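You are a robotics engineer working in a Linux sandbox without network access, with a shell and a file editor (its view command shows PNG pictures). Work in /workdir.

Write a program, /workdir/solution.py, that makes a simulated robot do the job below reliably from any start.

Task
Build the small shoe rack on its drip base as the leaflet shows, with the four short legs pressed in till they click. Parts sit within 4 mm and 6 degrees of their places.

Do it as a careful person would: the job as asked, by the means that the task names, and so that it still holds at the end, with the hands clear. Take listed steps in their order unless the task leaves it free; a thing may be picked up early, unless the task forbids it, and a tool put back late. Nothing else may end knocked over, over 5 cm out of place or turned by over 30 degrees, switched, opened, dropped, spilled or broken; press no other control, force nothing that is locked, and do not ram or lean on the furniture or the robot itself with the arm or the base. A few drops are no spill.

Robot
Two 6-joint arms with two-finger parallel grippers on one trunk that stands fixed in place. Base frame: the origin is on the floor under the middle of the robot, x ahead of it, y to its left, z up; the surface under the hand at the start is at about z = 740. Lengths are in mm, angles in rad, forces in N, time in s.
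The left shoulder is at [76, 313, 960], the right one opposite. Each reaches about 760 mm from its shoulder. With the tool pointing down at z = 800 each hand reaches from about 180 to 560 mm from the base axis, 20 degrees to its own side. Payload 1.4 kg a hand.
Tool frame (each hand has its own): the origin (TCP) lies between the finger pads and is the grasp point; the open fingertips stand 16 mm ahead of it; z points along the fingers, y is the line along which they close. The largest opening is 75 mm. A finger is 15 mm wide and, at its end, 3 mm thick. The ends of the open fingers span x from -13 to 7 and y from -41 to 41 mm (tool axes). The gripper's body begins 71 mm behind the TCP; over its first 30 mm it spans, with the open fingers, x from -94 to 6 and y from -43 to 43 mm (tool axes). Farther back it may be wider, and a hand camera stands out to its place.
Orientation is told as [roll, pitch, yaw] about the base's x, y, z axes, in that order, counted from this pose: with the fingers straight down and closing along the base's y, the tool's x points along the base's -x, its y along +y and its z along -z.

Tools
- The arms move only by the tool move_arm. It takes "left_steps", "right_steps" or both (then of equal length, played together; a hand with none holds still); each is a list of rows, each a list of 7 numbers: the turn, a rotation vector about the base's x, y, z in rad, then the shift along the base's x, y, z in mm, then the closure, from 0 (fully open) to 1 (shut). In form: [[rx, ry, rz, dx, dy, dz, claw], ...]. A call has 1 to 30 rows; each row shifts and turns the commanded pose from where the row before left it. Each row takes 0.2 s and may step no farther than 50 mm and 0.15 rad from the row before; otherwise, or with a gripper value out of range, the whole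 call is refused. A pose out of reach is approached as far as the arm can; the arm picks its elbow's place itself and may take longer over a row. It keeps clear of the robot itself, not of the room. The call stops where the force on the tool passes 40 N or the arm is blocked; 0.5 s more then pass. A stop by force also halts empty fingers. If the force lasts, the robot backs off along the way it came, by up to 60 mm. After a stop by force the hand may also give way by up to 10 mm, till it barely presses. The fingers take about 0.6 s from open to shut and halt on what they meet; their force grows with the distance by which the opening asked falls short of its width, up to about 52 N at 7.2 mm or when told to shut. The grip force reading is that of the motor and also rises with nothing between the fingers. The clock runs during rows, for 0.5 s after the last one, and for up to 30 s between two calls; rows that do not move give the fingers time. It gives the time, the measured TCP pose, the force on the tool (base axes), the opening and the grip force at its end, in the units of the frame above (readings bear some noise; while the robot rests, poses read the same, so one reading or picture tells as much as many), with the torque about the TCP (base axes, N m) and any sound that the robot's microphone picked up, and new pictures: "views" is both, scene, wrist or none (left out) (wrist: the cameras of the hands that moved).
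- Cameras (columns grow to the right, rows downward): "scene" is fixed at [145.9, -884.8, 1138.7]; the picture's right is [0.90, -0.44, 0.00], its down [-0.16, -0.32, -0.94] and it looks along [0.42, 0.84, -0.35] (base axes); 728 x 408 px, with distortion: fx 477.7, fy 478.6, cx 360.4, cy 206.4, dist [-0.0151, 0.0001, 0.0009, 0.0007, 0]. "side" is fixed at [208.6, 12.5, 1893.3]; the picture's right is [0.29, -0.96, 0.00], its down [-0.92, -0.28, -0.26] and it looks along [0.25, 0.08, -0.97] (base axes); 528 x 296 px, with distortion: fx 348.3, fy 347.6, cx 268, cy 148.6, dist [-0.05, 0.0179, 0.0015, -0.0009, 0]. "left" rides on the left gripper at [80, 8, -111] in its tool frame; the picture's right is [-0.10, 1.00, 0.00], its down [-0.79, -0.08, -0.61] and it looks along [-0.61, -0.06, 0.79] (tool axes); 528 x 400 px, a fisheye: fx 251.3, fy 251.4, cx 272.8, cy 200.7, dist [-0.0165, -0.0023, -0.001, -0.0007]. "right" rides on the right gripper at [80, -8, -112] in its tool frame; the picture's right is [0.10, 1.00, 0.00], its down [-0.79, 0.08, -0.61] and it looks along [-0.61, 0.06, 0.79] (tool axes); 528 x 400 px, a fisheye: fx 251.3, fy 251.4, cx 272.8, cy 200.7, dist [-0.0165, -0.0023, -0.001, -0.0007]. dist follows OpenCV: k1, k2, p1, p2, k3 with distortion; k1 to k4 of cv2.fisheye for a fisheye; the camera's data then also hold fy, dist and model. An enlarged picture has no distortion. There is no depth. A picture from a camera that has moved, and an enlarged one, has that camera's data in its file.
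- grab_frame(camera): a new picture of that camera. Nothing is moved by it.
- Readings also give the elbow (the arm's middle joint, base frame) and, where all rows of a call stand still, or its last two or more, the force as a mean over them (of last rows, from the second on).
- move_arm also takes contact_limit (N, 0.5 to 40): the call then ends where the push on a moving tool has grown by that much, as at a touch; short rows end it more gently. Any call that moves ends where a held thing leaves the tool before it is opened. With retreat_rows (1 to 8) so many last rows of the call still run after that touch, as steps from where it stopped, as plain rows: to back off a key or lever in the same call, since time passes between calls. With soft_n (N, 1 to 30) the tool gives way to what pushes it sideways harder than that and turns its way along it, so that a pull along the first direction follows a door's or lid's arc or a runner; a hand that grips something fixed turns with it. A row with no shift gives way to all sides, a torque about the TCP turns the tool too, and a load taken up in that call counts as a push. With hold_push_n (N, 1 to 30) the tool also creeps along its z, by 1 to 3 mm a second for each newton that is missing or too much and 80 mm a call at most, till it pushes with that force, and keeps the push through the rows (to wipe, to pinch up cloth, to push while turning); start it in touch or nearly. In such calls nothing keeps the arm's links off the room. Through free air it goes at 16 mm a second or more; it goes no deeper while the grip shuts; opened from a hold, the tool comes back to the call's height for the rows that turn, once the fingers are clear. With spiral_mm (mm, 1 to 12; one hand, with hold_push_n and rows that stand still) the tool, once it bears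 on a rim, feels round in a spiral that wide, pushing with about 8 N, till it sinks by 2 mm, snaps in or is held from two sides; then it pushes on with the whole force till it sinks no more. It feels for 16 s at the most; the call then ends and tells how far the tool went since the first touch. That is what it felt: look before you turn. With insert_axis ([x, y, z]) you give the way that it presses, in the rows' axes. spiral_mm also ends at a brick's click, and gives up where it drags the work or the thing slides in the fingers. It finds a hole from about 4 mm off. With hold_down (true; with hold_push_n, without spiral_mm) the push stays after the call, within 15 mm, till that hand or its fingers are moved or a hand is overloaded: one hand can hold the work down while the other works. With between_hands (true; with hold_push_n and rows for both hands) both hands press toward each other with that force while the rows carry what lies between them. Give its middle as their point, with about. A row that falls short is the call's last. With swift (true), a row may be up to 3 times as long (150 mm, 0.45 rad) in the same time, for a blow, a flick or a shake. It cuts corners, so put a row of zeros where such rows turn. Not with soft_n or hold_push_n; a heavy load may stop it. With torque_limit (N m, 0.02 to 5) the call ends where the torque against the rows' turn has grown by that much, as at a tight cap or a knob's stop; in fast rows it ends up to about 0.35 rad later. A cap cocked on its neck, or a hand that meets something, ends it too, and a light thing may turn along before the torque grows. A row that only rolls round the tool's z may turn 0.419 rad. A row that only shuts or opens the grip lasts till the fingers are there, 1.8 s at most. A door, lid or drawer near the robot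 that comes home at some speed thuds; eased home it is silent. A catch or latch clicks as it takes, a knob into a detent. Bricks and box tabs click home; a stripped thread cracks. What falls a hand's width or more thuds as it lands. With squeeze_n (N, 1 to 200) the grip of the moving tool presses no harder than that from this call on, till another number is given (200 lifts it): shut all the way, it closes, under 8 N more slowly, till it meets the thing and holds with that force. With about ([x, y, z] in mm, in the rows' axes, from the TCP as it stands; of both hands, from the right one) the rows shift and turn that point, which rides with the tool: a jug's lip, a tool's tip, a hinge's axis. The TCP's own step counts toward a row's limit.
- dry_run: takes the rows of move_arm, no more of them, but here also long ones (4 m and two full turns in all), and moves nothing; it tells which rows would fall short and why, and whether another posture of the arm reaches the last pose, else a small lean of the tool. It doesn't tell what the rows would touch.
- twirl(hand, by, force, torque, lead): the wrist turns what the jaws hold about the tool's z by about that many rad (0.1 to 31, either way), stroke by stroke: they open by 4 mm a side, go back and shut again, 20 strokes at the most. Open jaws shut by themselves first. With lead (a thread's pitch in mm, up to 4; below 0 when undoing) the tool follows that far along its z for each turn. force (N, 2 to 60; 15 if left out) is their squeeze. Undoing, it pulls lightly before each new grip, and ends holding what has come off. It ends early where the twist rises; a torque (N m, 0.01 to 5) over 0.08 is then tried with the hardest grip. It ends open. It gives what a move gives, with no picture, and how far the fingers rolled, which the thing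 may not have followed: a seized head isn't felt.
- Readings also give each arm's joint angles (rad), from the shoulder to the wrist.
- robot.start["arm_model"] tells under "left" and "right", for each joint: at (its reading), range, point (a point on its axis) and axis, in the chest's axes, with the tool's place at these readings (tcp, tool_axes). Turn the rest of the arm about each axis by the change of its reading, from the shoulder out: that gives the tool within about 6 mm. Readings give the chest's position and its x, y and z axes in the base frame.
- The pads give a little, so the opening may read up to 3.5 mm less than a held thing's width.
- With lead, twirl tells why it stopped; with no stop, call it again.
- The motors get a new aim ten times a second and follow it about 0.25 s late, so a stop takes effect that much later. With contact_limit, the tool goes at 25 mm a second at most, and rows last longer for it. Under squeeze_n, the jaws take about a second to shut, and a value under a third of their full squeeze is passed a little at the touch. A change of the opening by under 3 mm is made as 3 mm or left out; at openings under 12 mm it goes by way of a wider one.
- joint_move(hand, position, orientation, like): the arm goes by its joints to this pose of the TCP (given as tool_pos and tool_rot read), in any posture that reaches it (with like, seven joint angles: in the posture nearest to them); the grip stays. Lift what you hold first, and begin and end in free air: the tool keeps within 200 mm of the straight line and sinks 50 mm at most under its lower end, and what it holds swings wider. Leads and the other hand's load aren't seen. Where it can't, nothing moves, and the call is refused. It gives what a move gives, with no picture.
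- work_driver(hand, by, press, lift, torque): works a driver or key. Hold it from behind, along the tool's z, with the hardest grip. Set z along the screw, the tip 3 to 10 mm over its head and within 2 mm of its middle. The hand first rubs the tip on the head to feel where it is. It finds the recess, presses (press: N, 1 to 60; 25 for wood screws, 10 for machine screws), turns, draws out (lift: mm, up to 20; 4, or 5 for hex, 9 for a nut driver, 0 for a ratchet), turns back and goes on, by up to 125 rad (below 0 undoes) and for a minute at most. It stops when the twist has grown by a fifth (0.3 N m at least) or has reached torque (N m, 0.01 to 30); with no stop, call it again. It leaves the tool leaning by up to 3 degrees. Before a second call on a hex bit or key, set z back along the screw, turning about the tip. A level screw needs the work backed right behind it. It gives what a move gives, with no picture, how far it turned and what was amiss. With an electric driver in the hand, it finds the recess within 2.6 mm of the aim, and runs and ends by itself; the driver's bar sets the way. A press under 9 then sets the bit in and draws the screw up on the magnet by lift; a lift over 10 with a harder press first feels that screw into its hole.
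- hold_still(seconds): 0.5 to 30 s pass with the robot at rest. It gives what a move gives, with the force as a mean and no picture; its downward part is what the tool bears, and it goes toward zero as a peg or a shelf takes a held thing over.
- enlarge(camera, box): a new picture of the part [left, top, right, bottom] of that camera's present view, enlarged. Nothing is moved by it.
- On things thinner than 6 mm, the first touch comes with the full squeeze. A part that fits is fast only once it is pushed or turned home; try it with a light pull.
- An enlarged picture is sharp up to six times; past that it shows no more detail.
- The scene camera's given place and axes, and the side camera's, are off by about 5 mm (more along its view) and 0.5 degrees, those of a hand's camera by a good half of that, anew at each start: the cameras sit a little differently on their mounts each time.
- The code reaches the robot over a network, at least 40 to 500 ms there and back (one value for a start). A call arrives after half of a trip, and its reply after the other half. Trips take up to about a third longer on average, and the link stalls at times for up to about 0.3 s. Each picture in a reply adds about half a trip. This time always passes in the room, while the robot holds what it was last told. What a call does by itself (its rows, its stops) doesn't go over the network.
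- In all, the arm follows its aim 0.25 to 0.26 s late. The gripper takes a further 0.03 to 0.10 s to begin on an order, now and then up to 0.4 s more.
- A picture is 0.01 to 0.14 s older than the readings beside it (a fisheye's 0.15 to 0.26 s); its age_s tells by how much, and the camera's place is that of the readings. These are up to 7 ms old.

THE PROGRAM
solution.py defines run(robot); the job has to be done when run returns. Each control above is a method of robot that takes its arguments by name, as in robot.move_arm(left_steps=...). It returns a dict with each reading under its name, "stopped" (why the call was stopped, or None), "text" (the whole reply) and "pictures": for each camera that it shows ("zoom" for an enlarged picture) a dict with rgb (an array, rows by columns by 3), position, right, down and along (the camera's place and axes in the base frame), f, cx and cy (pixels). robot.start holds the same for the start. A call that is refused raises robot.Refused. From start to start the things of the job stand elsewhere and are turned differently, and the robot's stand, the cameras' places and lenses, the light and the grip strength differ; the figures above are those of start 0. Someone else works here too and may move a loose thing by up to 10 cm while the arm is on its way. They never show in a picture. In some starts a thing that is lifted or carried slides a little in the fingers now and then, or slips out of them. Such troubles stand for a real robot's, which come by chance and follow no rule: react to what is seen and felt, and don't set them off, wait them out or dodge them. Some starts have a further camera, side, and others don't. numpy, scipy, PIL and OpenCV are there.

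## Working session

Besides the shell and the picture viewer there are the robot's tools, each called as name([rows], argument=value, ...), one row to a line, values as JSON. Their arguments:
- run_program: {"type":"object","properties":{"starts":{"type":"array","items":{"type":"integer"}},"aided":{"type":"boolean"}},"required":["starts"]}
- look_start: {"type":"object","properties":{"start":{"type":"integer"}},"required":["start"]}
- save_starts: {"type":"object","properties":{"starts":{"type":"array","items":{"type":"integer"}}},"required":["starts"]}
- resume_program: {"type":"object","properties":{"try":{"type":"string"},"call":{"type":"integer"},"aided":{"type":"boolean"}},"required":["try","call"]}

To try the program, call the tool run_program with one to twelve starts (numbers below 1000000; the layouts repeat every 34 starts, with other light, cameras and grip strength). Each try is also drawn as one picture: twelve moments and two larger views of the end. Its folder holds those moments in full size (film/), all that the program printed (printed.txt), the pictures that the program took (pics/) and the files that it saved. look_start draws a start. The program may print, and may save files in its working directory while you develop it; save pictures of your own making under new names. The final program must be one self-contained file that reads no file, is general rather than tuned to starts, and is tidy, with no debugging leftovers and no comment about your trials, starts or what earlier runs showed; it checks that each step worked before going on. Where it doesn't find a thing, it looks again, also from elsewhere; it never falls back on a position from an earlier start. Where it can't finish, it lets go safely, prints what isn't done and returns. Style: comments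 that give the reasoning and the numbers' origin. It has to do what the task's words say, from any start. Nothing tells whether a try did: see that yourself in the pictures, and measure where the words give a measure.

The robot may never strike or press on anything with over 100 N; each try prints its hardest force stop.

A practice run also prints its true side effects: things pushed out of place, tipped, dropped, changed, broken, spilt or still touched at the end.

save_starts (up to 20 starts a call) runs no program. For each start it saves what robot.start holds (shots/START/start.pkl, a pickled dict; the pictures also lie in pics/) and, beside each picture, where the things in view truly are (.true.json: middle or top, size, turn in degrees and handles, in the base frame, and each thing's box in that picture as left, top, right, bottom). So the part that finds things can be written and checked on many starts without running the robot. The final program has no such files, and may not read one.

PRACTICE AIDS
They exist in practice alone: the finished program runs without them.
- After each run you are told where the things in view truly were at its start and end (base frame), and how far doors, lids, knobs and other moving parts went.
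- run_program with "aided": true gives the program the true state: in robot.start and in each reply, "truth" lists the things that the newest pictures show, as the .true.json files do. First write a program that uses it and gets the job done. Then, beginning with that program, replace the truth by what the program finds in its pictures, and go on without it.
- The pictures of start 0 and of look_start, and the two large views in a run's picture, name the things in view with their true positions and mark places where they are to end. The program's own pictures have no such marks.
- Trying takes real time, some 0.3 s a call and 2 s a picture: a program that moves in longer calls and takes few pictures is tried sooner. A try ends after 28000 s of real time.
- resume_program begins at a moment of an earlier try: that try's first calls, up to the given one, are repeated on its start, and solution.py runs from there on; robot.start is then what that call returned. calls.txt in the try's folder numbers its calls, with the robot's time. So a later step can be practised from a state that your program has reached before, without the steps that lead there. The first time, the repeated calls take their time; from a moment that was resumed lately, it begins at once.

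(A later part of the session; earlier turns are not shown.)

```bash
cd /workdir && L=runs/051_start56/printed.txt; awk '/^== leg/{n++} n>=2 && n<=7' $L | grep -v "find " | grep -vE "open [lr] .* \[0.0 0.0 0.0 0.0 0.0 0.0\]" | cut -c1-175 | awk '/\[(8[5-9]|9[0-9]|1[0-9][0-9])\]|^==|Trying|\* /' | head -150
```

```text
== leg cost 5.6 left [ 0.  0. 44.] z[ 0.64  0.   -0.77] HANDOVER [500.   0. 900.] z[ 0.84 -0.48 -0.26] [ 0.  0. 51.] z[ 0.87  0.   -0.5 ]
    [85] line l [461.3 22.4 908.7] err [0.6 -1.2 0.8 -0.1 0.2 -0.3] F [ 1. -0. -2.] 
== leg cost 1.0 right [ 0.  0. 51.] z[ 0.87  0.   -0.5 ] 
    [87] go r [625.2 -208.9 833.0] err [-1.3 -1.6 -2.4 -0.1 -0.0 0.0] q [ 0.1   0.77  1.73 -0.29  0.14  0.12] t 252.0
    [88] shake r [625.2 -208.9 833.0] err [-0.5 0.1 -3.5 -0.0 0.3 0.2] F [ 0. -0.  0.] ()
    [89] open l 0 -> 0.0 [0.3 0.2 0.8 0.0 -0.2 -0.2]
    [91] go l [501.8 -107.5 869.6] err [1.4 1.5 1.2 0.0 0.1 0.1] q [-0.74  0.83  1.21  0.5  -0.36 -1.65] t 266.1
  [94] look14 x3 r[-0.2 -1.4 2.7 0.2 0.1 0.2] l[2.5 2.8 -2.7 0.4 0.1 0.1] base:0.62[-0.2 -0.3 0.0 0.0 0.0 0.0] held 0.60[-0.5 0.1 -0.0 -0.0 0.2 0.0] 3.0s
    * leg [-0.1  0.8 30.5] -> [-0.6  0.6 33.6]
    [95] line r [624.5 -209.6 826.5] err [1.3 0.5 4.1 0.3 -0.3 0.2] F [-0. -0.  1.] 
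    [96] shake r [624.5 -209.6 826.5] err [-2.2 1.5 -4.4 -0.0 0.5 -0.1] F [-1. -1.  0.] ()
    [97] shake r [624.5 -209.6 826.5] err [0.1 -1.7 -0.7 0.0 0.1 -0.1] F [-1.  0.  1.] ()
    [98] shake r [624.5 -209.6 826.5] err [0.2 -0.7 -0.4 -0.1 0.0 -0.0] F [ 1. -0.  1.] ()
    [99] line r [624.5 -209.6 809.5] err [1.2 0.9 6.2 0.1 -0.7 0.1] F [-2. -0.  2.] 
    [100] shake r [624.5 -209.6 812.7] err [-0.2 -0.6 -0.7 -0.0 -0.4 -0.1] F [-2.  0.  1.] ((0, 0, -3),)
    [101] shake r [624.5 -209.6 809.0] err [-0.5 -0.0 -7.9 -0.1 -0.3 -0.0] F [ 3.  0. -0.] ((0, 0, -5),)
    [102] shake r [624.5 -209.6 798.5] err [-0.2 0.5 0.2 0.3 -1.0 0.1] F [-3.  0.  6.] ((0, 0, -7),)
    [103] line r [624.3 -209.1 798.7] err [-1.5 -0.3 -0.5 0.2 -1.3 0.0] F [-3. -1.  9.] (0, 0, -10)
    [104] line r [624.3 -209.1 798.2] err [0.0 0.8 -1.0 0.3 -1.7 0.1] F [-8. -2. 14.] (0, 0, -14)
   [105] !! stopped in row 4 (right hand): the arm was blocked; the commanded pose is now the measured one
    [106] shake r [627.1 -207.2 799.1] err [-1.2 -0.1 -1.5 0.2 -0.9 -0.2] F [-3. -1.  8.] ((0, 0, -8),)
    [107] shake r [625.9 -207.2 797.6] err [0.8 0.0 -1.1 0.4 -2.1 -0.2] F [-3. -1. 11.] ((0, 0, -11),)
    * in [ 5.6 -7.5 -1.6]
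    [108] relax r [2.0 -1.1 1.5 0.1 -0.5 -0.0] bias [0.0 0.0 0.0 0.0 0.0 0.0] F [-3. -0.  1.]
    [109] line r [628.6 -208.3 832.0] err [-2.0 0.2 -4.1 -0.0 0.3 -0.0] F [ 1. -0. -0.] 
    [110] shake r [624.5 -209.6 832.5] err [-0.7 -0.6 -0.1 -0.2 0.2 0.0] F [-1.  0. -0.] ()
    [111] go l [569.9 -99.2 885.4] err [-1.6 1.2 3.8 -0.1 0.7 0.1] q [-0.74  0.95  0.99  0.3   0.09 -0.32] t 319.1
  [114] look15 x3 r[-0.8 -0.8 0.2 -0.0 0.1 -0.0] l[-0.4 -0.8 -1.8 0.6 0.2 -0.2] base:0.59[0.5 -0.6 0.0 0.0 0.0 0.2] held 0.67[0.2 0.1 -1.8 -0.1 4.7 0.1] 2.0s
    * leg [-0.9  0.6 33.9] -> [-5.5  7.6 34.6]
    [115] line r [627.7 -208.7 826.4] err [0.8 -0.1 -0.1 0.0 0.5 0.0] F [0. 0. 1.] 
  [117] look16 x2 r[-0.2 -0.1 0.3 0.1 0.0 0.0] l[-0.9 0.6 0.7 0.0 -0.1 0.1] base:0.45[-0.1 -0.2 0.0 0.0 0.0 0.0] held 0.53[-0.4 0.2 -0.3 -0.1 8.4 0.1] 1.8s
    * leg [ 0.  -0.4 27.9] -> [-0.7  1.5 28.3]
    [118] line r [626.3 -209.3 826.6] err [0.1 0.8 0.7 0.2 -0.0 -0.0] F [-0.  1.  1.] 
    [119] shake r [626.3 -209.3 826.6] err [0.4 0.7 -2.1 -0.0 0.0 -0.0] F [-0.  0.  0.] ()
    [120] line r [626.3 -209.3 809.6] err [0.3 -0.0 3.5 0.1 -0.3 -0.0] F [-1.  0.  1.] 
    [121] line r [626.3 -209.3 796.6] err [0.6 -0.2 3.2 0.2 -0.4 0.1] F [-1.  0.  1.] 
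    [122] shake r [626.3 -209.3 798.6] err [0.1 0.4 -0.3 0.1 -0.7 0.2] F [-0. -1.  1.] ((0, 0, -3),)
    [123] line r [626.5 -208.9 798.3] err [-2.4 -0.1 -1.0 0.2 -1.5 -0.0] F [ 1. -1.  7.] (0, 0, -10)
   [124] !! stopped in row 4 (right hand): the arm was blocked; the commanded pose is now the measured one
    [125] shake r [625.6 -209.0 798.6] err [-1.1 -0.9 -0.8 0.1 -0.5 -0.0] F [ 1.  0. 12.] ((0, 0, -8),)
    [126] shake r [624.5 -209.9 797.8] err [-1.0 -0.1 2.0 0.0 -0.8 -0.1] F [-2.  0. 16.] ((0, 0, -11),)
    * in [ 0.1 -1.3  1.4]
    [127] relax r [1.6 -0.4 1.2 0.1 -0.5 0.2] bias [0.0 0.0 0.0 0.0 0.0 0.0] F [-2. -0.  4.]
    [128] line r [625.1 -210.4 832.4] err [-1.7 0.3 -4.5 -0.1 0.3 -0.1] F [ 1. -0. -0.] 
Trying anew: the leg doesn't go in.
    [129] relax l [2.0 -1.1 0.1 -0.1 0.0 -0.1] bias [0.8 -1.8 -2.3 -0.1 -0.2 0.4] F [-1.  0.  1.]
    [130] relax r [0.1 0.3 0.0 0.0 0.0 0.0] bias [1.1 0.1 2.7 0.0 -0.2 -0.0] F [-0.  1.  0.]
== leg cost 4.7 right [ 0.  0. 51.] z[ 0.94  0.   -0.34] 
    [131] go r [626.4 -209.2 832.6] err [-0.3 -0.5 1.3 0.1 0.3 -0.0] q [ 0.02  0.82  1.77 -0.48  0.46  0.24] t 359.9
    [132] shake r [626.4 -209.2 832.6] err [-1.1 -0.8 -3.0 -0.1 0.5 -0.1] F [-2. -0.  0.] ()
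    [133] go l [593.3 -66.6 888.5] err [-1.1 -1.6 -8.9 0.7 0.2 -0.5] q [-0.69  0.95  1.06  0.2   0.25  0.13] t 366.0
  [136] look17 x3 r[-0.5 -0.1 0.5 -0.1 0.1 -0.1] l[0.1 1.0 -1.2 0.4 -0.0 0.1] base:0.44[-0.0 -0.1 0.0 0.0 0.0 -0.0] held 0.72[-1.1 0.1 0.4 -0.0 -0.7 0.0] 2.1s
    * leg [-1.3  1.3 31. ] -> [-1.6  1.6 31.9]
    [137] line r [625.6 -209.7 826.1] err [0.1 0.7 1.0 0.0 -0.2 0.1] F [-2.  0.  1.] 
    [138] line r [625.6 -209.7 809.1] err [0.8 -0.3 3.1 0.1 -0.2 0.1] F [-1.  0.  1.] 
    [139] line r [625.6 -209.7 796.1] err [1.0 0.8 3.2 0.2 -0.2 -0.0] F [-3.  0.  2.] 
    [140] shake r [625.6 -209.7 798.1] err [0.4 0.2 0.8 0.3 -0.6 -0.2] F [-2. -1.  2.] ((0, 0, -3),)
    [141] line r [626.0 -209.5 799.0] err [-1.6 -1.4 -1.2 0.0 -1.2 -0.3] F [-3. -1.  8.] (0, 0, -10)
    [142] line r [626.0 -209.5 797.8] err [-1.5 -0.7 -0.6 0.1 -1.7 -0.3] F [-5. -1. 12.] (0, 0, -14)
    [143] line r [626.0 -209.5 797.2] err [-1.7 -0.9 -0.2 0.2 -1.7 -0.3] F [-6. -2. 18.] (0, 0, -18)
    [144] line r [626.0 -209.5 797.0] err [-2.4 -0.7 -0.3 0.2 -1.8 -0.4] F [-4. -1. 24.] (0, 0, -21)
    [145] line r [626.0 -209.5 796.7] err [-2.8 -0.8 -0.5 0.0 -1.6 -0.4] F [-7. -2. 29.] (0, 0, -24)
    * in [-0.5  0.4 -1.9]
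    [146] relax r [2.8 0.0 2.3 0.3 -0.8 0.3] bias [2.1 0.6 3.5 0.1 -0.5 -0.3] F [-2. -1.  3.]
    [147] line r [626.0 -210.3 832.0] err [1.0 0.8 0.3 0.0 -0.5 0.1] F [ 2. -0.  1.] 
    [148] shake r [625.6 -209.7 832.1] err [-0.1 -0.8 -0.6 0.0 0.3 -0.0] F [ 0. -0.  0.] ()
    [149] go l [504.1 -104.9 867.0] err [0.8 0.6 -2.6 0.2 0.8 -0.2] q [-0.74  0.85  1.2   0.51 -0.37 -1.65] t 399.4
  [152] look18 x3 r[-0.1 -0.6 -0.1 -0.0 0.1 -0.0] l[0.2 0.3 -1.1 0.1 0.0 -0.0] base:0.55[-0.0 -0.2 0.0 0.0 0.0 0.1] held 0.76[-1.7 -0.0 1.0 0.0 1.4 -0.1] 2.1s
    * leg [-0.8  0.2 33.4] -> [-2.5  1.3 33.8]
    [153] line r [625.3 -209.9 825.7] err [0.3 0.4 2.3 -0.1 0.0 -0.2] F [-0.  0.  1.] 
    [154] line r [625.3 -209.9 808.7] err [0.4 -0.5 2.0 0.1 0.2 0.0] F [-2.  0.  1.] 
    [155] line r [625.3 -209.9 795.7] err [0.9 0.1 3.5 0.1 -0.2 0.2] F [-2.  0.  0.] 
    [156] shake r [625.3 -209.9 797.7] err [-0.4 -1.0 0.9 -0.1 -0.8 -0.1] F [-1.  1.  3.] ((0, 0, -3),)
    [157] line r [624.9 -210.9 798.6] err [-0.6 -0.6 -0.4 -0.1 0.1 -0.3] F [-0.  0. 13.] (0, 0, -10)
    [158] line r [624.9 -210.9 798.2] err [-1.3 -0.9 0.2 -0.1 -0.0 -0.5] F [-3.  0. 24.] (0, 0, -14)
    [159] line r [624.9 -210.9 798.4] err [-1.8 -0.4 -0.2 -0.1 0.1 -0.5] F [-4.  1. 29.] (0, 0, -18)
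    [160] line r [624.9 -210.9 798.2] err [-4.8 -0.5 -5.6 -0.1 0.8 -0.5] F [-4.  1. 32.] (0, 0, -21)
   [161] !! stopped in row 3 (right hand): the force on the tool passed its limit at 46 N (the readings are from after the stop); the commanded pose is now the measured one
    [162] shake r [623.8 -209.8 800.8] err [-0.6 -1.8 -0.4 -0.5 -0.0 -0.5] F [-2. -0. 13.] ((0, 0, -8),)
    [163] shake r [623.2 -211.7 800.4] err [-1.0 -0.3 1.6 -0.2 -0.9 -0.3] F [-2. -0. 18.] ((0, 0, -11),)
    * in [-2.6 -0.   4.4]
    [164] relax r [1.1 2.0 1.3 0.0 -0.5 0.4] bias [0.0 0.0 0.0 0.0 0.0 0.0] F [0. 0. 2.]
    [165] line r [623.3 -209.9 831.6] err [-1.0 0.1 -4.0 -0.0 0.2 0.0] F [1. 0. 0.] 
Trying anew: the leg doesn't go in.
    [166] relax l [1.4 1.0 1.3 -0.2 -0.1 0.3] bias [0.9 -1.1 4.7 -0.5 -0.2 0.1] F [-0.  1. -0.]
    [167] relax r [0.0 -0.4 -0.1 0.0 0.0 0.1] bias [0.6 0.0 2.4 0.0 -0.1 -0.1] F [ 1.  1. -1.]
== leg cost 20.5 right [ 0.  0. 51.] z[ 0.94  0.   -0.34] HANDOVER [500.   0. 900.] z[ 0.68  0.68 -0.26] [ 0.  0. 44.] z[ 0.5   0.   -0.87]
    [170] go r [500.0 0.0 900.0] err [-0.5 -1.2 -1.3 -0.4 0.4 -0.3] q [ 0.39  0.69  2.13 -0.86  0.35 -1.69] t 448.1
    [171] open l 26 -> 25.9 [-1.1 0.6 -0.1 0.2 0.2 0.4]
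    [172] go l [454.0 56.5 916.5] err [0.9 -0.1 -0.5 0.1 0.3 0.3] q [-0.39  0.39  2.52 -1.07 -0.3   1.72] t 456.2
  [173] look19 x1 l[-0.1 0.3 -0.3 0.1 0.0 0.4] hand:-1.00[1.4 0.0 -1.8 0.0 -0.1 -0.0] base:0.90[0.1 0.0 0.0 0.0 0.0 -0.0] held 0.85[-1.7 -0.0 1.0 0.0 1.4 -0.1] 0.5s
    [174] line l [451.9 56.4 917.2] err [0.5 -1.7 0.0 -0.2 0.3 -0.3] F [ 1. -0. -1.] 
    [175] shake l [451.9 56.4 917.2] err [-1.8 0.5 -0.8 0.2 0.4 -0.3] F [ 0. -0. -1.] ()
    [176] shake l [451.9 56.4 917.2] err [-1.0 1.0 0.3 0.1 -0.1 0.3] F [-1. -0. -0.] ()
    [177] line l [468.4 43.7 910.7] err [1.2 0.6 1.1 -0.0 -0.2 -0.1] F [-2.  1.  0.] 
    [178] line l [485.8 30.0 904.0] err [0.9 -0.6 0.5 -0.0 -0.3 0.0] F [-0.  1.  0.] 
    [179] open l 0 -> 10.3 [-0.1 -0.2 -1.6 0.2 0.5 0.0]
    [180] open r 26 -> 25.4 [1.3 0.5 -2.1 0.1 0.2 0.1]
    [181] line r [467.9 -31.5 909.6] err [1.6 -0.0 2.1 -0.1 -0.1 0.1] F [ 2. -0. -0.] 
== leg cost 5.6 left [ 0.  0. 44.] z[ 0.5   0.   -0.87] HANDOVER [500.   0. 900.] z[ 0.68 -0.68 -0.26] [ 0.  0. 51.] z[ 0.87  0.   -0.5 ]
    [183] go l [500.0 0.0 900.0] err [0.0 -0.8 -1.6 -0.0 0.3 -0.0] q [-0.43  0.62  2.18 -1.   -0.39  1.49] t 483.1
    [184] go r [500.2 -65.7 921.1] err [1.7 1.3 1.6 -0.0 -0.5 0.1] q [ 0.17  0.68  1.52  0.61  0.75 -1.59] t 488.8
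  [185] look20 x1 r[-0.4 0.3 0.6 0.1 -0.0 0.0] hand:-1.00[0.2 0.7 -1.4 -0.0 0.1 0.0] base:0.70[-0.1 0.4 0.0 0.0 0.0 -0.0] held 0.79[0.1 0.0 -1.4 0.0 0.1 0.0] 0.8s
    [186] line r [498.9 -64.8 920.7] err [-0.6 1.0 -1.8 0.2 0.4 -0.1] F [ 2. -1. -1.] 
    [187] line r [502.1 -47.9 904.8] err [-0.6 -0.1 1.9 0.4 -0.0 0.0] F [-2. -0.  0.] 
    [188] line r [505.9 -32.1 890.6] err [-0.9 0.1 -1.3 0.0 0.1 -0.1] F [-3. -1. -1.] 
    [189] open r 0 -> 10.3 [1.0 0.0 -0.1 -0.0 -0.2 0.1]
    [190] open l 26 -> 25.4 [0.7 -2.1 0.0 0.2 -0.1 -0.3]
    [191] line l [469.0 29.0 910.0] err [-0.9 -2.0 -1.1 -0.0 0.3 0.1] F [ 1. -2. -1.] 
== leg cost 1.3 right [ 0.  0. 51.] z[ 0.87  0.   -0.5 ] 
    [193] go r [626.9 -210.1 833.3] err [-1.4 -0.6 -0.7 -0.2 0.4 -0.0] q [ 0.32  1.    1.19  0.41 -0.88 -0.75] t 512.5
    [194] shake r [626.9 -210.1 833.3] err [1.4 0.3 -0.1 0.1 -0.1 -0.0] F [ 1.  1. -1.] ()
    [195] open l 0 -> 0.0 [-0.4 1.4 1.4 0.5 -0.0 0.2]
    [197] go l [599.8 -9.6 922.5] err [1.1 1.9 1.0 0.1 -0.2 0.1] q [-0.4   0.9   0.97  0.64 -0.8  -1.69] t 525.8
    * leg [ 0.8 -1.3 33.9] -> [ 1.7  1.7 34. ]
    * leg [-0.4 -1.7 31.2] -> [-0.  -1.1 31.1]
    * in [ 0.6  2.1 -2.5]
```

```bash
cd /workdir && cat > tmp/t81.py <<'E'
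import glob,re,numpy as np,collections
rows=[]
for f in sorted(glob.glob('runs/04[5-9]*_start*/printed.txt')+glob.glob('runs/05*_start*/printed.txt')):
    L=open(f).read().split('\n');head=None;seg=[]
    for i,l in enumerate(L):
        if l.startswith('== '): head=l if l.startswith('== leg') else None;seg=[]
        seg.append(l)
        if head and l.strip().startswith('* in'):
            v=[float(x) for x in re.findall(r'-?\d+\.\d*',head)]
            lean=round(np.degrees(np.arctan2(v[4],-v[6]))/10)*10
            F=[float(re.findall(r'-?\d+\.',x.split('F [')[1])[2]) for x in seg if 'F [' in x and ('(0, 0, -' in x)]
            snap=any('snap' in x for x in seg);stop=any('stopped' in x for x in seg)
            pos=[x for x in seg if '(0, 0, -' in x][-1].split('[')[2].split(']')[0]
            rows.append((f.split('/')[1],head.split()[4],v[3],lean,v[0],snap,stop,max(F),pos,l.strip()));seg=[]
print(len(rows))
C=collections.defaultdict(list)
for r in rows: C[r[2],r[3]].append(r)
for k in sorted(C): print(k,len(C[k]),'fail',sum(not r[5] for r in C[k]),'stop',sum(r[6] for r in C[k]),'F',np.percentile([r[7] for r in C[k]],[10,50,90]).round())
for r in rows:
    if not r[5] or r[6]: print(*r)
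E
python3 tmp/t81.py | cut -c1-200; sed -n '/^class Balls/,$p' src/b_shapes.py
```

```text
121
(28.0, 60) 2 fail 2 stop 0 F [29. 30. 31.]
(42.0, 30) 14 fail 0 stop 0 F [ 8. 14. 15.]
(42.0, 40) 22 fail 0 stop 0 F [ 6. 14. 16.]
(42.0, 50) 11 fail 0 stop 0 F [ 8. 15. 16.]
(42.0, 60) 11 fail 4 stop 0 F [ 8. 15. 27.]
(44.0, 30) 14 fail 0 stop 0 F [10. 16. 19.]
(44.0, 40) 16 fail 0 stop 0 F [ 8. 12. 18.]
(44.0, 50) 10 fail 1 stop 0 F [ 6. 12. 16.]
(44.0, 60) 5 fail 0 stop 0 F [15. 17. 19.]
(51.0, 50) 7 fail 0 stop 0 F [12. 15. 16.]
(51.0, 60) 7 fail 2 stop 2 F [13. 15. 18.]
(51.0, 70) 2 fail 2 stop 1 F [29. 30. 32.]
046_start47 right 42.0 60 1.2 False False 27.0 474.3 -176.1 773.7 * in [-1.3 -6.6 -7.6]
046_start47 right 42.0 60 1.2 False False 30.0 466.6 -176.1 773.8 * in [-0.6 -8.8 -5.6]
046_start47 right 28.0 60 18.5 False False 31.0 464.4 -176.4 774.3 * in [ 1.3 -6.3 -8.4]
046_start47 right 28.0 60 18.5 False False 29.0 453.0 -178.8 773.4 * in [ 1.9 -5.8 -7. ]
046_start47 right 42.0 60 8.6 False False 27.0 439.6 -176.2 774.9 * in [-1.3 -8.  -4.1]
046_start47 right 42.0 60 8.6 False False 20.0 425.1 -177.2 774.6 * in [ 0.4 -7.  -4.9]
051_start56 left 44.0 50 1.0 False False 6.0 699.8 91.6 807.8 * in [ 2.  -4.  17.7]
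051_start56 right 51.0 60 1.0 False True 14.0 625.9 -207.2 797.6 * in [ 5.6 -7.5 -1.6]
051_start56 right 51.0 60 1.0 False True 16.0 624.5 -209.9 797.8 * in [ 0.1 -1.3  1.4]
051_start56 right 51.0 70 4.7 False False 29.0 626.0 -209.5 796.7 * in [-0.5  0.4 -1.9]
051_start56 right 51.0 70 4.7 False True 32.0 623.2 -211.7 800.4 * in [-2.6 -0.   4.4]
class Balls:
    """An arm as the other arm's camera sees it."""

    def __init__(self, balls):
        self.middles, self.radii = balls[:, :3], balls[:, 3] + 2.5  # closes the gaps between the balls

    def hides(self, eye, points):
        along = unit(points - eye) @ (self.middles - eye).T
        beside = ((self.middles - eye) ** 2).sum(1) - along**2
        return ((beside < self.radii**2) & (along > 0) & (along < norm(points - eye)[:, None] + self.radii)).any(1)


def hand_balls(opening):
    """The fingers, the gripper's body, the camera on its stick and the wrist as balls: x, y, z, radius."""
    balls = []
    for z in (13.5, 8, 2, -5, -13, -22, -33, -45, -56):
        back, front, thick = finger_sections(z)
        r = max(thick / 2, 3.0)
        for x in np.linspace(back + r, front - r, 2 if z > 0 else 3):
            balls += [[x, k * (opening + thick) / 2, z, r] for k in (-1, 1)]
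    balls += [[-78, k * (opening / 2 + 14), -60, 13] for k in (-1, 1)]
    balls += [[x, y, -80, 19] for x in (-78, -44, -10) for y in (-32, 0, 32)]
    balls += [[x, 0, -122, 8] for x in (10, 30, 50, 66)] + [[87, k * 5, -120, 18] for k in (-1, 1)]
    return np.array(balls + [[-44, 0, -122, 38], [-44, 0, -166, 44]], float)


UPPER_ARM_BALLS = np.array([[0, 0, 0, 55], [0, 0, 70, 42], [0, 0, 130, 42], [0, 0, 195, 42]], float)
FOREARM_BALLS = np.array([[0, 0, 0, 52], [60, 0, 55, 42], [120, 0, 60, 40], [180, 0, 60, 40], [245, 0, 60, 50]], float)
WRIST_BALLS = np.array([[46, 0, -74, 38], [78, 0, -74, 39], [42, 0, -30, 36]], float)  # the motor that stands out there
LINKS = len(UPPER_ARM_BALLS) + len(FOREARM_BALLS) + len(WRIST_BALLS)
SHAPES = {"base": base_shape(), "bar": bar_shape(), "leg": peg_shape(LEG), "post": peg_shape(POST),
          "rod": rod_shape(), "handle": handle_shape(), "holder": holder_shape(), "card": card_shape(),
          "rack": block_shape(([-180, -95, 0], [180, 95, 280])),  # the room that it takes up in the end
          "leaflet": block_shape(([-20, -110, 0], [185, 310, 5])),  # the foot on which the card leans back
          # the rods' rest: two notched cross-bars on a spine, with y along the rods
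          "rest": block_shape(([-116, 98, 0], [116, 122, 19]), ([-116, -122, 0], [116, -98, 19]),
                              ([-12, -110, 0], [12, 110, 8]))}
WIDTH = {"base": 24.0, "bar": 22.0, "leg": 12.0, "post": 12.0, "rod": 10.0, "handle": 14.6}  # where they are gripped
```

```bash
cd /workdir && sed -n '1,27p;49,108p' src/f_scene.py; sed -n '/    def go_look/,/    def overview/p' src/f_scene.py
```

```text
# ------------------------------------------------------------------------------------------------
# The table: what stands on it, where to look at it from, and how to get about over it.
# ------------------------------------------------------------------------------------------------
STANDING = spread(0.7, 0.7, 0, 0, 0, 0.2)  # a thing on the table, from one look to the next
NEW = spread(6, 9, 0, 0, 0, 3)             # a thing that was found by its colour
FALLEN = spread(3, 3, 3, 3, 3, 3)          # and a part that was found as an odd spot
SPOTS = np.mgrid[200:900:50, -600:601:50, TABLE + 20:TABLE + 21].reshape(3, -1).T
# The four ways in which a bar fills about the same room: as it is, end for end, and both upside down.
FLIPS = [pose(np.diag([x, x * z, z]), [0, 0, BAR_HEIGHT * (z < 0)]) for z in (1, -1) for x in (1, -1)]
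FITS, GONE = 0.55, 0.38  # share of a thing's edges that is found: about 0.7 in the right place, under 0.3 elsewhere


def kit():
    """The things that are sought beside the base, each with what stands in it, all about the origin."""
    def make(kind, parent=None, rel=None, sigma=None):
        return Body(kind, SHAPES[kind], parent, on_table(0, 0, 0) if rel is None else rel, sigma)

    holder, rest, leaflet = make("holder"), make("rest"), make("leaflet")
    parts = [make(kind, holder, shift(HOLDER_ROWS[kind], y, HOLDER_FLOOR), spread(0.3, 0.3, 0, 1, 1, 0))
             for kind in ("leg", "post") for y in np.linspace(-SOCKET_Y, SOCKET_Y, 4)]
    parts += [make("handle", holder, shift(x, 0, HOLDER_FLOOR), spread(0.5, 0.5, 0, 0, 1, 0.3)) for x in HOLDER_ROWS["handle"]]
    rods = [make("rod", rest, notch, spread(0.5, 1.5, 0, 0, 0, 0.1)) for notch in NOTCHES]
    card = make("card", leaflet, pose(rot_y(29.7 * DEG), [0, 0, 46]))
    return [[holder] + parts, [rest] + rods] + [[make("bar")] for _ in range(4)] + [[leaflet, card]]


    def other(self, arm):
        return self.arms[arm is self.arms[0]]

    def free_arms(self):
        return [arm for arm in self.arms if not arm.held]

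    def obstacles(self, *but):
        return [b for b in self.things if b not in but and b.chain()[-1].kind != "hand"]

    def roots(self):
        """The things that stand on the table by themselves, and whose edges are fitted."""
        return [b for b in self.things if b.parent is None and b.sigma.any()]

    def family(self, body):
        return [b for b in self.things if body in b.chain()]

    # -- getting about ---------------------------------------------------------------------------
    def route(self, arm, T, opening=None, beside=None):
        """A way to T, with the other hand where it is or at the pose `beside`. That arm gets 15 mm more room,
        since the robot leaves a way that brings its arms nearer than about that."""
        other = self.other(arm)
        q = other.q if beside is None else other.calibration.joints(beside)
        return plan_route(arm, arm.calibration.joints(T), self.obstacles(), other.balls(q[None])[0] + [0, 0, 0, 15], opening)

    def go(self, arm, T, opening=None):
        """Takes the tool to T by a free way; if there is none, the other arm first makes room. Empty fingers
        get a new opening at the start, or else at the end if a thing is still near them."""
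        if opening is not None and all(clearance(arm.balls(arm.q[None], width), self.obstacles())[0] > 7
                                       for width in np.linspace(arm.width, opening, 5)):
            arm.set_empty_fingers(opening)
        corners, other, arm.goal = self.route(arm, T), self.other(arm), arm.calibration.joints(T)
        if corners is None and not other.held:
            self.park(other)
            corners = self.route(arm, T)
        if corners is None:
            raise Trouble(f"no free way for the {arm.side} arm")
        arm.follow(eased(arm, corners), rest=2)
        if opening is not None:
            arm.set_empty_fingers(opening)

    def park(self, arm):
        corners = self.route(arm, arm.calibration.true(parked(arm))) if norm(arm.q - parked(arm)) > 0.15 else None
        if corners is not None:
            arm.follow(eased(arm, corners), rest=2)

    # -- looking ---------------------------------------------------------------------------------
    def screens(self, arm, *own):
        """Gives what may hide things from this arm's camera: all things, and the other arm as it is now."""
        other = self.other(arm)
        arms = [Body("arm", Balls(other.balls(other.q[None], loaded=False)[0])), *own]
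        return lambda: arms + [b for b in self.things if b.kind not in ("rest", "unknown")]

    def known(self):
        """The lines (a, b, c: a x + b y + c < 0 inside) 30 mm around all things, once all are found. The
        table's front edge may be nearer than that."""
        if not self.surveyed:
            return []
        corners = np.concatenate([b.corners()[:, :2] for b in self.roots()])
        return np.r_[ConvexHull(corners).equations - [0, 0, 30], [[-1, 0, corners[:, 0].min()]]]

    def go_look(self, arms, points, weights, past, field=0.92):
        """Takes a picture of the points, and if possible of the base, from a place unlike the past ones."""
        if self.base:
            corners = apply(self.base.pose, np.mgrid[-180:181:180, -95:96:95, 20:21].reshape(3, -1).T)
            points = np.r_[points, corners]
            weights = np.r_[weights / weights.sum(), np.full(9, 0.03 if arms[0].calibration.looks else 1)]
            field = np.r_[np.full(len(points) - 9, field), np.full(9, 0.92)]

        def worth(eyes):
            return weights * overlook(eyes, points) * np.clip(cdist(eyes, past).min(1, keepdims=True) / 80, 0.1, 1)

        (total, T), arm = max(((self.lookout(arm, points, worth, field), arm) for arm in arms), key=lambda r: r[0][0])
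        if total > 0:
            self.go(arm, T, opening=0)
        arm.view = self.picture(arm)
        past.append(arm.eye.pose[:3, 3])
        return arm

    def confirm(self, family, T, past):
        """Has a close look at a place where a thing seemed to be. Returns the arm that looked."""
        root = family[0]
        root.put(None, T, NEW)
        points = np.concatenate([b.corners() for b in outlined(family)])
        arm = self.go_look(self.free_arms(), points, np.ones(len(points)), past, 0.65 if root.kind == "bar" else 0.85)
        self.orient(arm)
        views = [arm.view]
        if self.find(arm.view, family, around(T, 50)) and root.kind == "bar":
            views.append(self.picture(arm, root.corners()))
            self.face_bar(root, views)
            locate(views, [root], [root], tries=2)
            hit, total = tally(views, [root])
            self.note_find(root, 'confirm', hit, total, 0)
            if hit < (GONE + 0.1) * total:
                self.things.remove(root)
        self.fit([arm], [arm], views, [])
        return arm

    def seek(self, wanted, middle, width):
        """Looks at the spots seen the least, with each arm in turn, and follows up what shows there, till all
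        wanted things are found. They are likeliest within `width` of `middle`. A place that was looked at in
        vain counts for less. Returns what isn't found."""
        need, leads, tried, past, turns = likelihood(middle, width), [], [], [np.zeros(3)], itertools.cycle(self.free_arms())
        for count in range(18 + 3 * len(wanted)):
            first = {family[0].kind: family for family in wanted[::-1]}
            leads = [(worth, kind, T) for worth, kind, T in leads if kind in first and not any(covers(b, T) for b in self.roots())]
            best = max(leads, key=lambda lead: lead[0], default=[0])
            if best[0] > np.interp(count, (10, 25), (0.55, 0.4)) and all(arm.calibration.looks for arm in self.arms):
                tried.append(best[1:])
                leads = [(worth * 0.65 ** (kind == best[1] and alike(T, best[2])), kind, T) for worth, kind, T in leads]
                arm = self.confirm(first[best[1]], best[2], past)
            else:
                arm = self.go_look([next(turns)], SPOTS, need, past)
                if not (arm.calibration.looks or self.anchor(arm)):
                    continue
                self.orient(arm)
                self.fit([arm], [arm], [arm.view], [])
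            for family in wanted:  # the leaflet is only to be kept clear of, and needs no close look
                if family[0].kind == "leaflet" and family[0] not in self.things:
                    self.find(arm.view, family, WHOLE_TABLE)
            wanted = [family for family in wanted if family[0] not in self.things]
            if not wanted:
                break
            need *= 1 - 0.8 * arm.view.sees(SPOTS, self.things) * overlook(arm.eye.pose[None, :3, 3], SPOTS)[0]
            for kind, family in {family[0].kind: family for family in wanted}.items():
                found = self.sightings(arm.view, family, WHOLE_TABLE)
                leads += [(worth * 0.87 ** sum(k == kind and alike(T, U) for k, U in tried), kind, T)
                          for n, (worth, _, T) in enumerate(found) if not any(alike(T, better[2]) for better in found[:n])]
        return [family[0] for family in wanted]

    @contextlib.contextmanager
    def keeping_off(self, *boxes):
        """Meanwhile the hands keep out of these boxes over the table, in which unknown things may be."""
        unknown = Body("unknown", block_shape(*boxes), None, on_table(0, 0, 0))
        self.things.append(unknown)
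        try:
            yield
        finally:
            self.things.remove(unknown)

    def survey(self):
        """Finds all things. Till then the hands keep over the posts' height, and off the leaflet's side."""
        with self.keeping_off(([150, -900, 0], [1200, 900, 140]), ([560, -900, 0], [1200, 900, 270])):
            missing = self.seek(kit(), [500, 0], 260)
        if missing and missing[0].kind != "leaflet":
            raise DeadEnd(f"the {missing[0].kind if self.base else 'base'} can't be found")
        self.recentre()
        self.surveyed = True

    # -- finding again ---------------------------------------------------------------------------
    def overview(self, points, weights, past, enlarged=False):
```

```bash
cd /workdir && cat dev/replay.py; sed -n 225,272p src/g_job.py | head -5; grep -n "def twist" -A12 src/a_geom.py; grep -n "^def " src/a_geom.py
```

```text
from hooks import *
import hooks
import functools,json
@functools.lru_cache
def start_of(d):
    s=int(d.split('start')[-1]);st=pickle.load(open(f'/workdir/shots/{s%34}/start.pkl','rb'))
    for h in SIDE:
        j=json.load(open(f'/workdir/runs/{d}/pics/000_{h}.json'));p=st['pictures'][h]
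        p['rgb']=cv2.imread(f'/workdir/runs/{d}/pics/000_{h}.png')[:,:,::-1].copy()
    return st
def rebuild(d,n):
    """The job as it was just before look n (things from look n-1, held part from look n)."""
    R=lambda k:pickle.load(open(f'/workdir/runs/{d}/ov/{k:03d}.pkl','rb'));r,prev=R(n),R(n-1);s=int(d.split('start')[-1])
    pics=[{**p,'rgb':cv2.imdecode(p['rgb'],1)} for _,p in r['pics']];who=[k for k,_ in r['pics']]
    class Rob:
        start=start_of(d)
        def grab_frame(self,camera): return dict(pictures={camera:next(p for p,k in zip(pics,who) if k==(camera=='right') and p.get('model')=='fisheye')})
        def enlarge(self,camera,box):
            i=next(i for i,(p,k) in enumerate(zip(pics,who)) if p is not None and k==(camera=='right') and p.get('model')!='fisheye');p,pics[i]=pics[i],{'model':'fisheye'};return dict(pictures={'zoom':p})
    job=Job.__new__(Job);job.robot=Rob();job.arms=[Arm(job.robot,h) for h in SIDE]
    for a,x,y in zip(job.arms,r['arms'],prev['arms']):
        a.q=x['q'];a.width=x['width'];a.hand.shape=HandShape(a.width);a.eye.rel=x['eye'];a.calibration.looks=y['looks'];a.calibration.solve();a.reckon()
    B=[Body(k,SHAPES.get(k) or block_shape(([0,0,-9],[1,1,-8]))) for k,*_ in r['things']];same=len(prev['things'])==len(B)
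    for i,(b,(k,T,p,sg)) in enumerate(zip(B,r['things'])):
        src=prev['things'] if same and prev['things'][i][2]==p else r['things']
        b.put(None if p is None else B[p],src[i][1] if p is None else inv(src[p][1])@src[i][1],src[i][3])
    for a,x,y in zip(job.arms,r['arms'],prev['arms']):
        if x['held'] is not None:
            a.held=B[x['held']];a.grip.put(a.hand,y['grip'] if y['held']==x['held'] else np.eye(4),IN_PADS[a.held.kind=='rod']);a.held.put(a.grip,inv(x['hand']@x['grip'])@r['things'][x['held']][1],np.zeros(6))
    job.things=B;job.surveyed=True;job.base=next(b for b in B if b.kind=='base');job.rec=r;job.who=who;job.pics=pics
    return job
def views_of(job):
    return [View(p,job.arms[k].eye,job.screens(job.arms[k],job.arms[k].hand),job.known) for p,k in zip(job.pics,job.who)]
                height = offsets()[:, 2].mean()
                arm.shake(tool(shift(0, 0, max(height - 3, 0))), (0, 0, -push), learn=0, size=0.7 if kind == "rod" else 1)
                if offsets()[:, 2].mean() < 1 and height < 3.5:
                    break
            if kind == "leg" and offsets()[0, 2] < 10 and not arm.clicked:
73:def twist(v):
74-    return pose(turn(v[3:]), v[:3])
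75-
76-
77-def untwist(T):
78-    return np.r_[T[:3, 3], turn_vector(T[:3, :3])]
79-
80-
81-def moved(T, v):
82-    """Poses shifted by v[:3] and turned by v[3:] about their own origins, both in the robot's axes."""
83-    T = T.copy()
84-    T[..., :3, :3] = turn(v[..., 3:]) @ T[..., :3, :3]
85-    T[..., :3, 3] += v[..., :3]
22:def rot_x(a):
26:def rot_y(a):
30:def rot_z(a):
34:def turn(vector):
38:def turn_vector(R):
42:def pose(R=None, p=None):
51:def shift(x, y, z):
55:def on_table(x, y, yaw):
59:def inv(T):
63:def apply(T, points):
67:def placed(poses, balls):
73:def twist(v):
77:def untwist(T):
81:def moved(T, v):
89:def way(A, B):
94:def stations(A, B, n):
99:def raised(T, height):
103:def norm(v):
107:def unit(v):
112:def yaw_of(T):
116:def wrap(a, period=2 * np.pi):
120:def spread(x, y, z, rx, ry, rz):
125:def aim(yaw, tilt, roll=0.0):
141:def arm_foot(side):
145:def arm_frames(q, side):
157:def jacobian(frames):
164:def forward(q, side):
168:def inverse(T, side):
188:def read_pose(reply, side):
```

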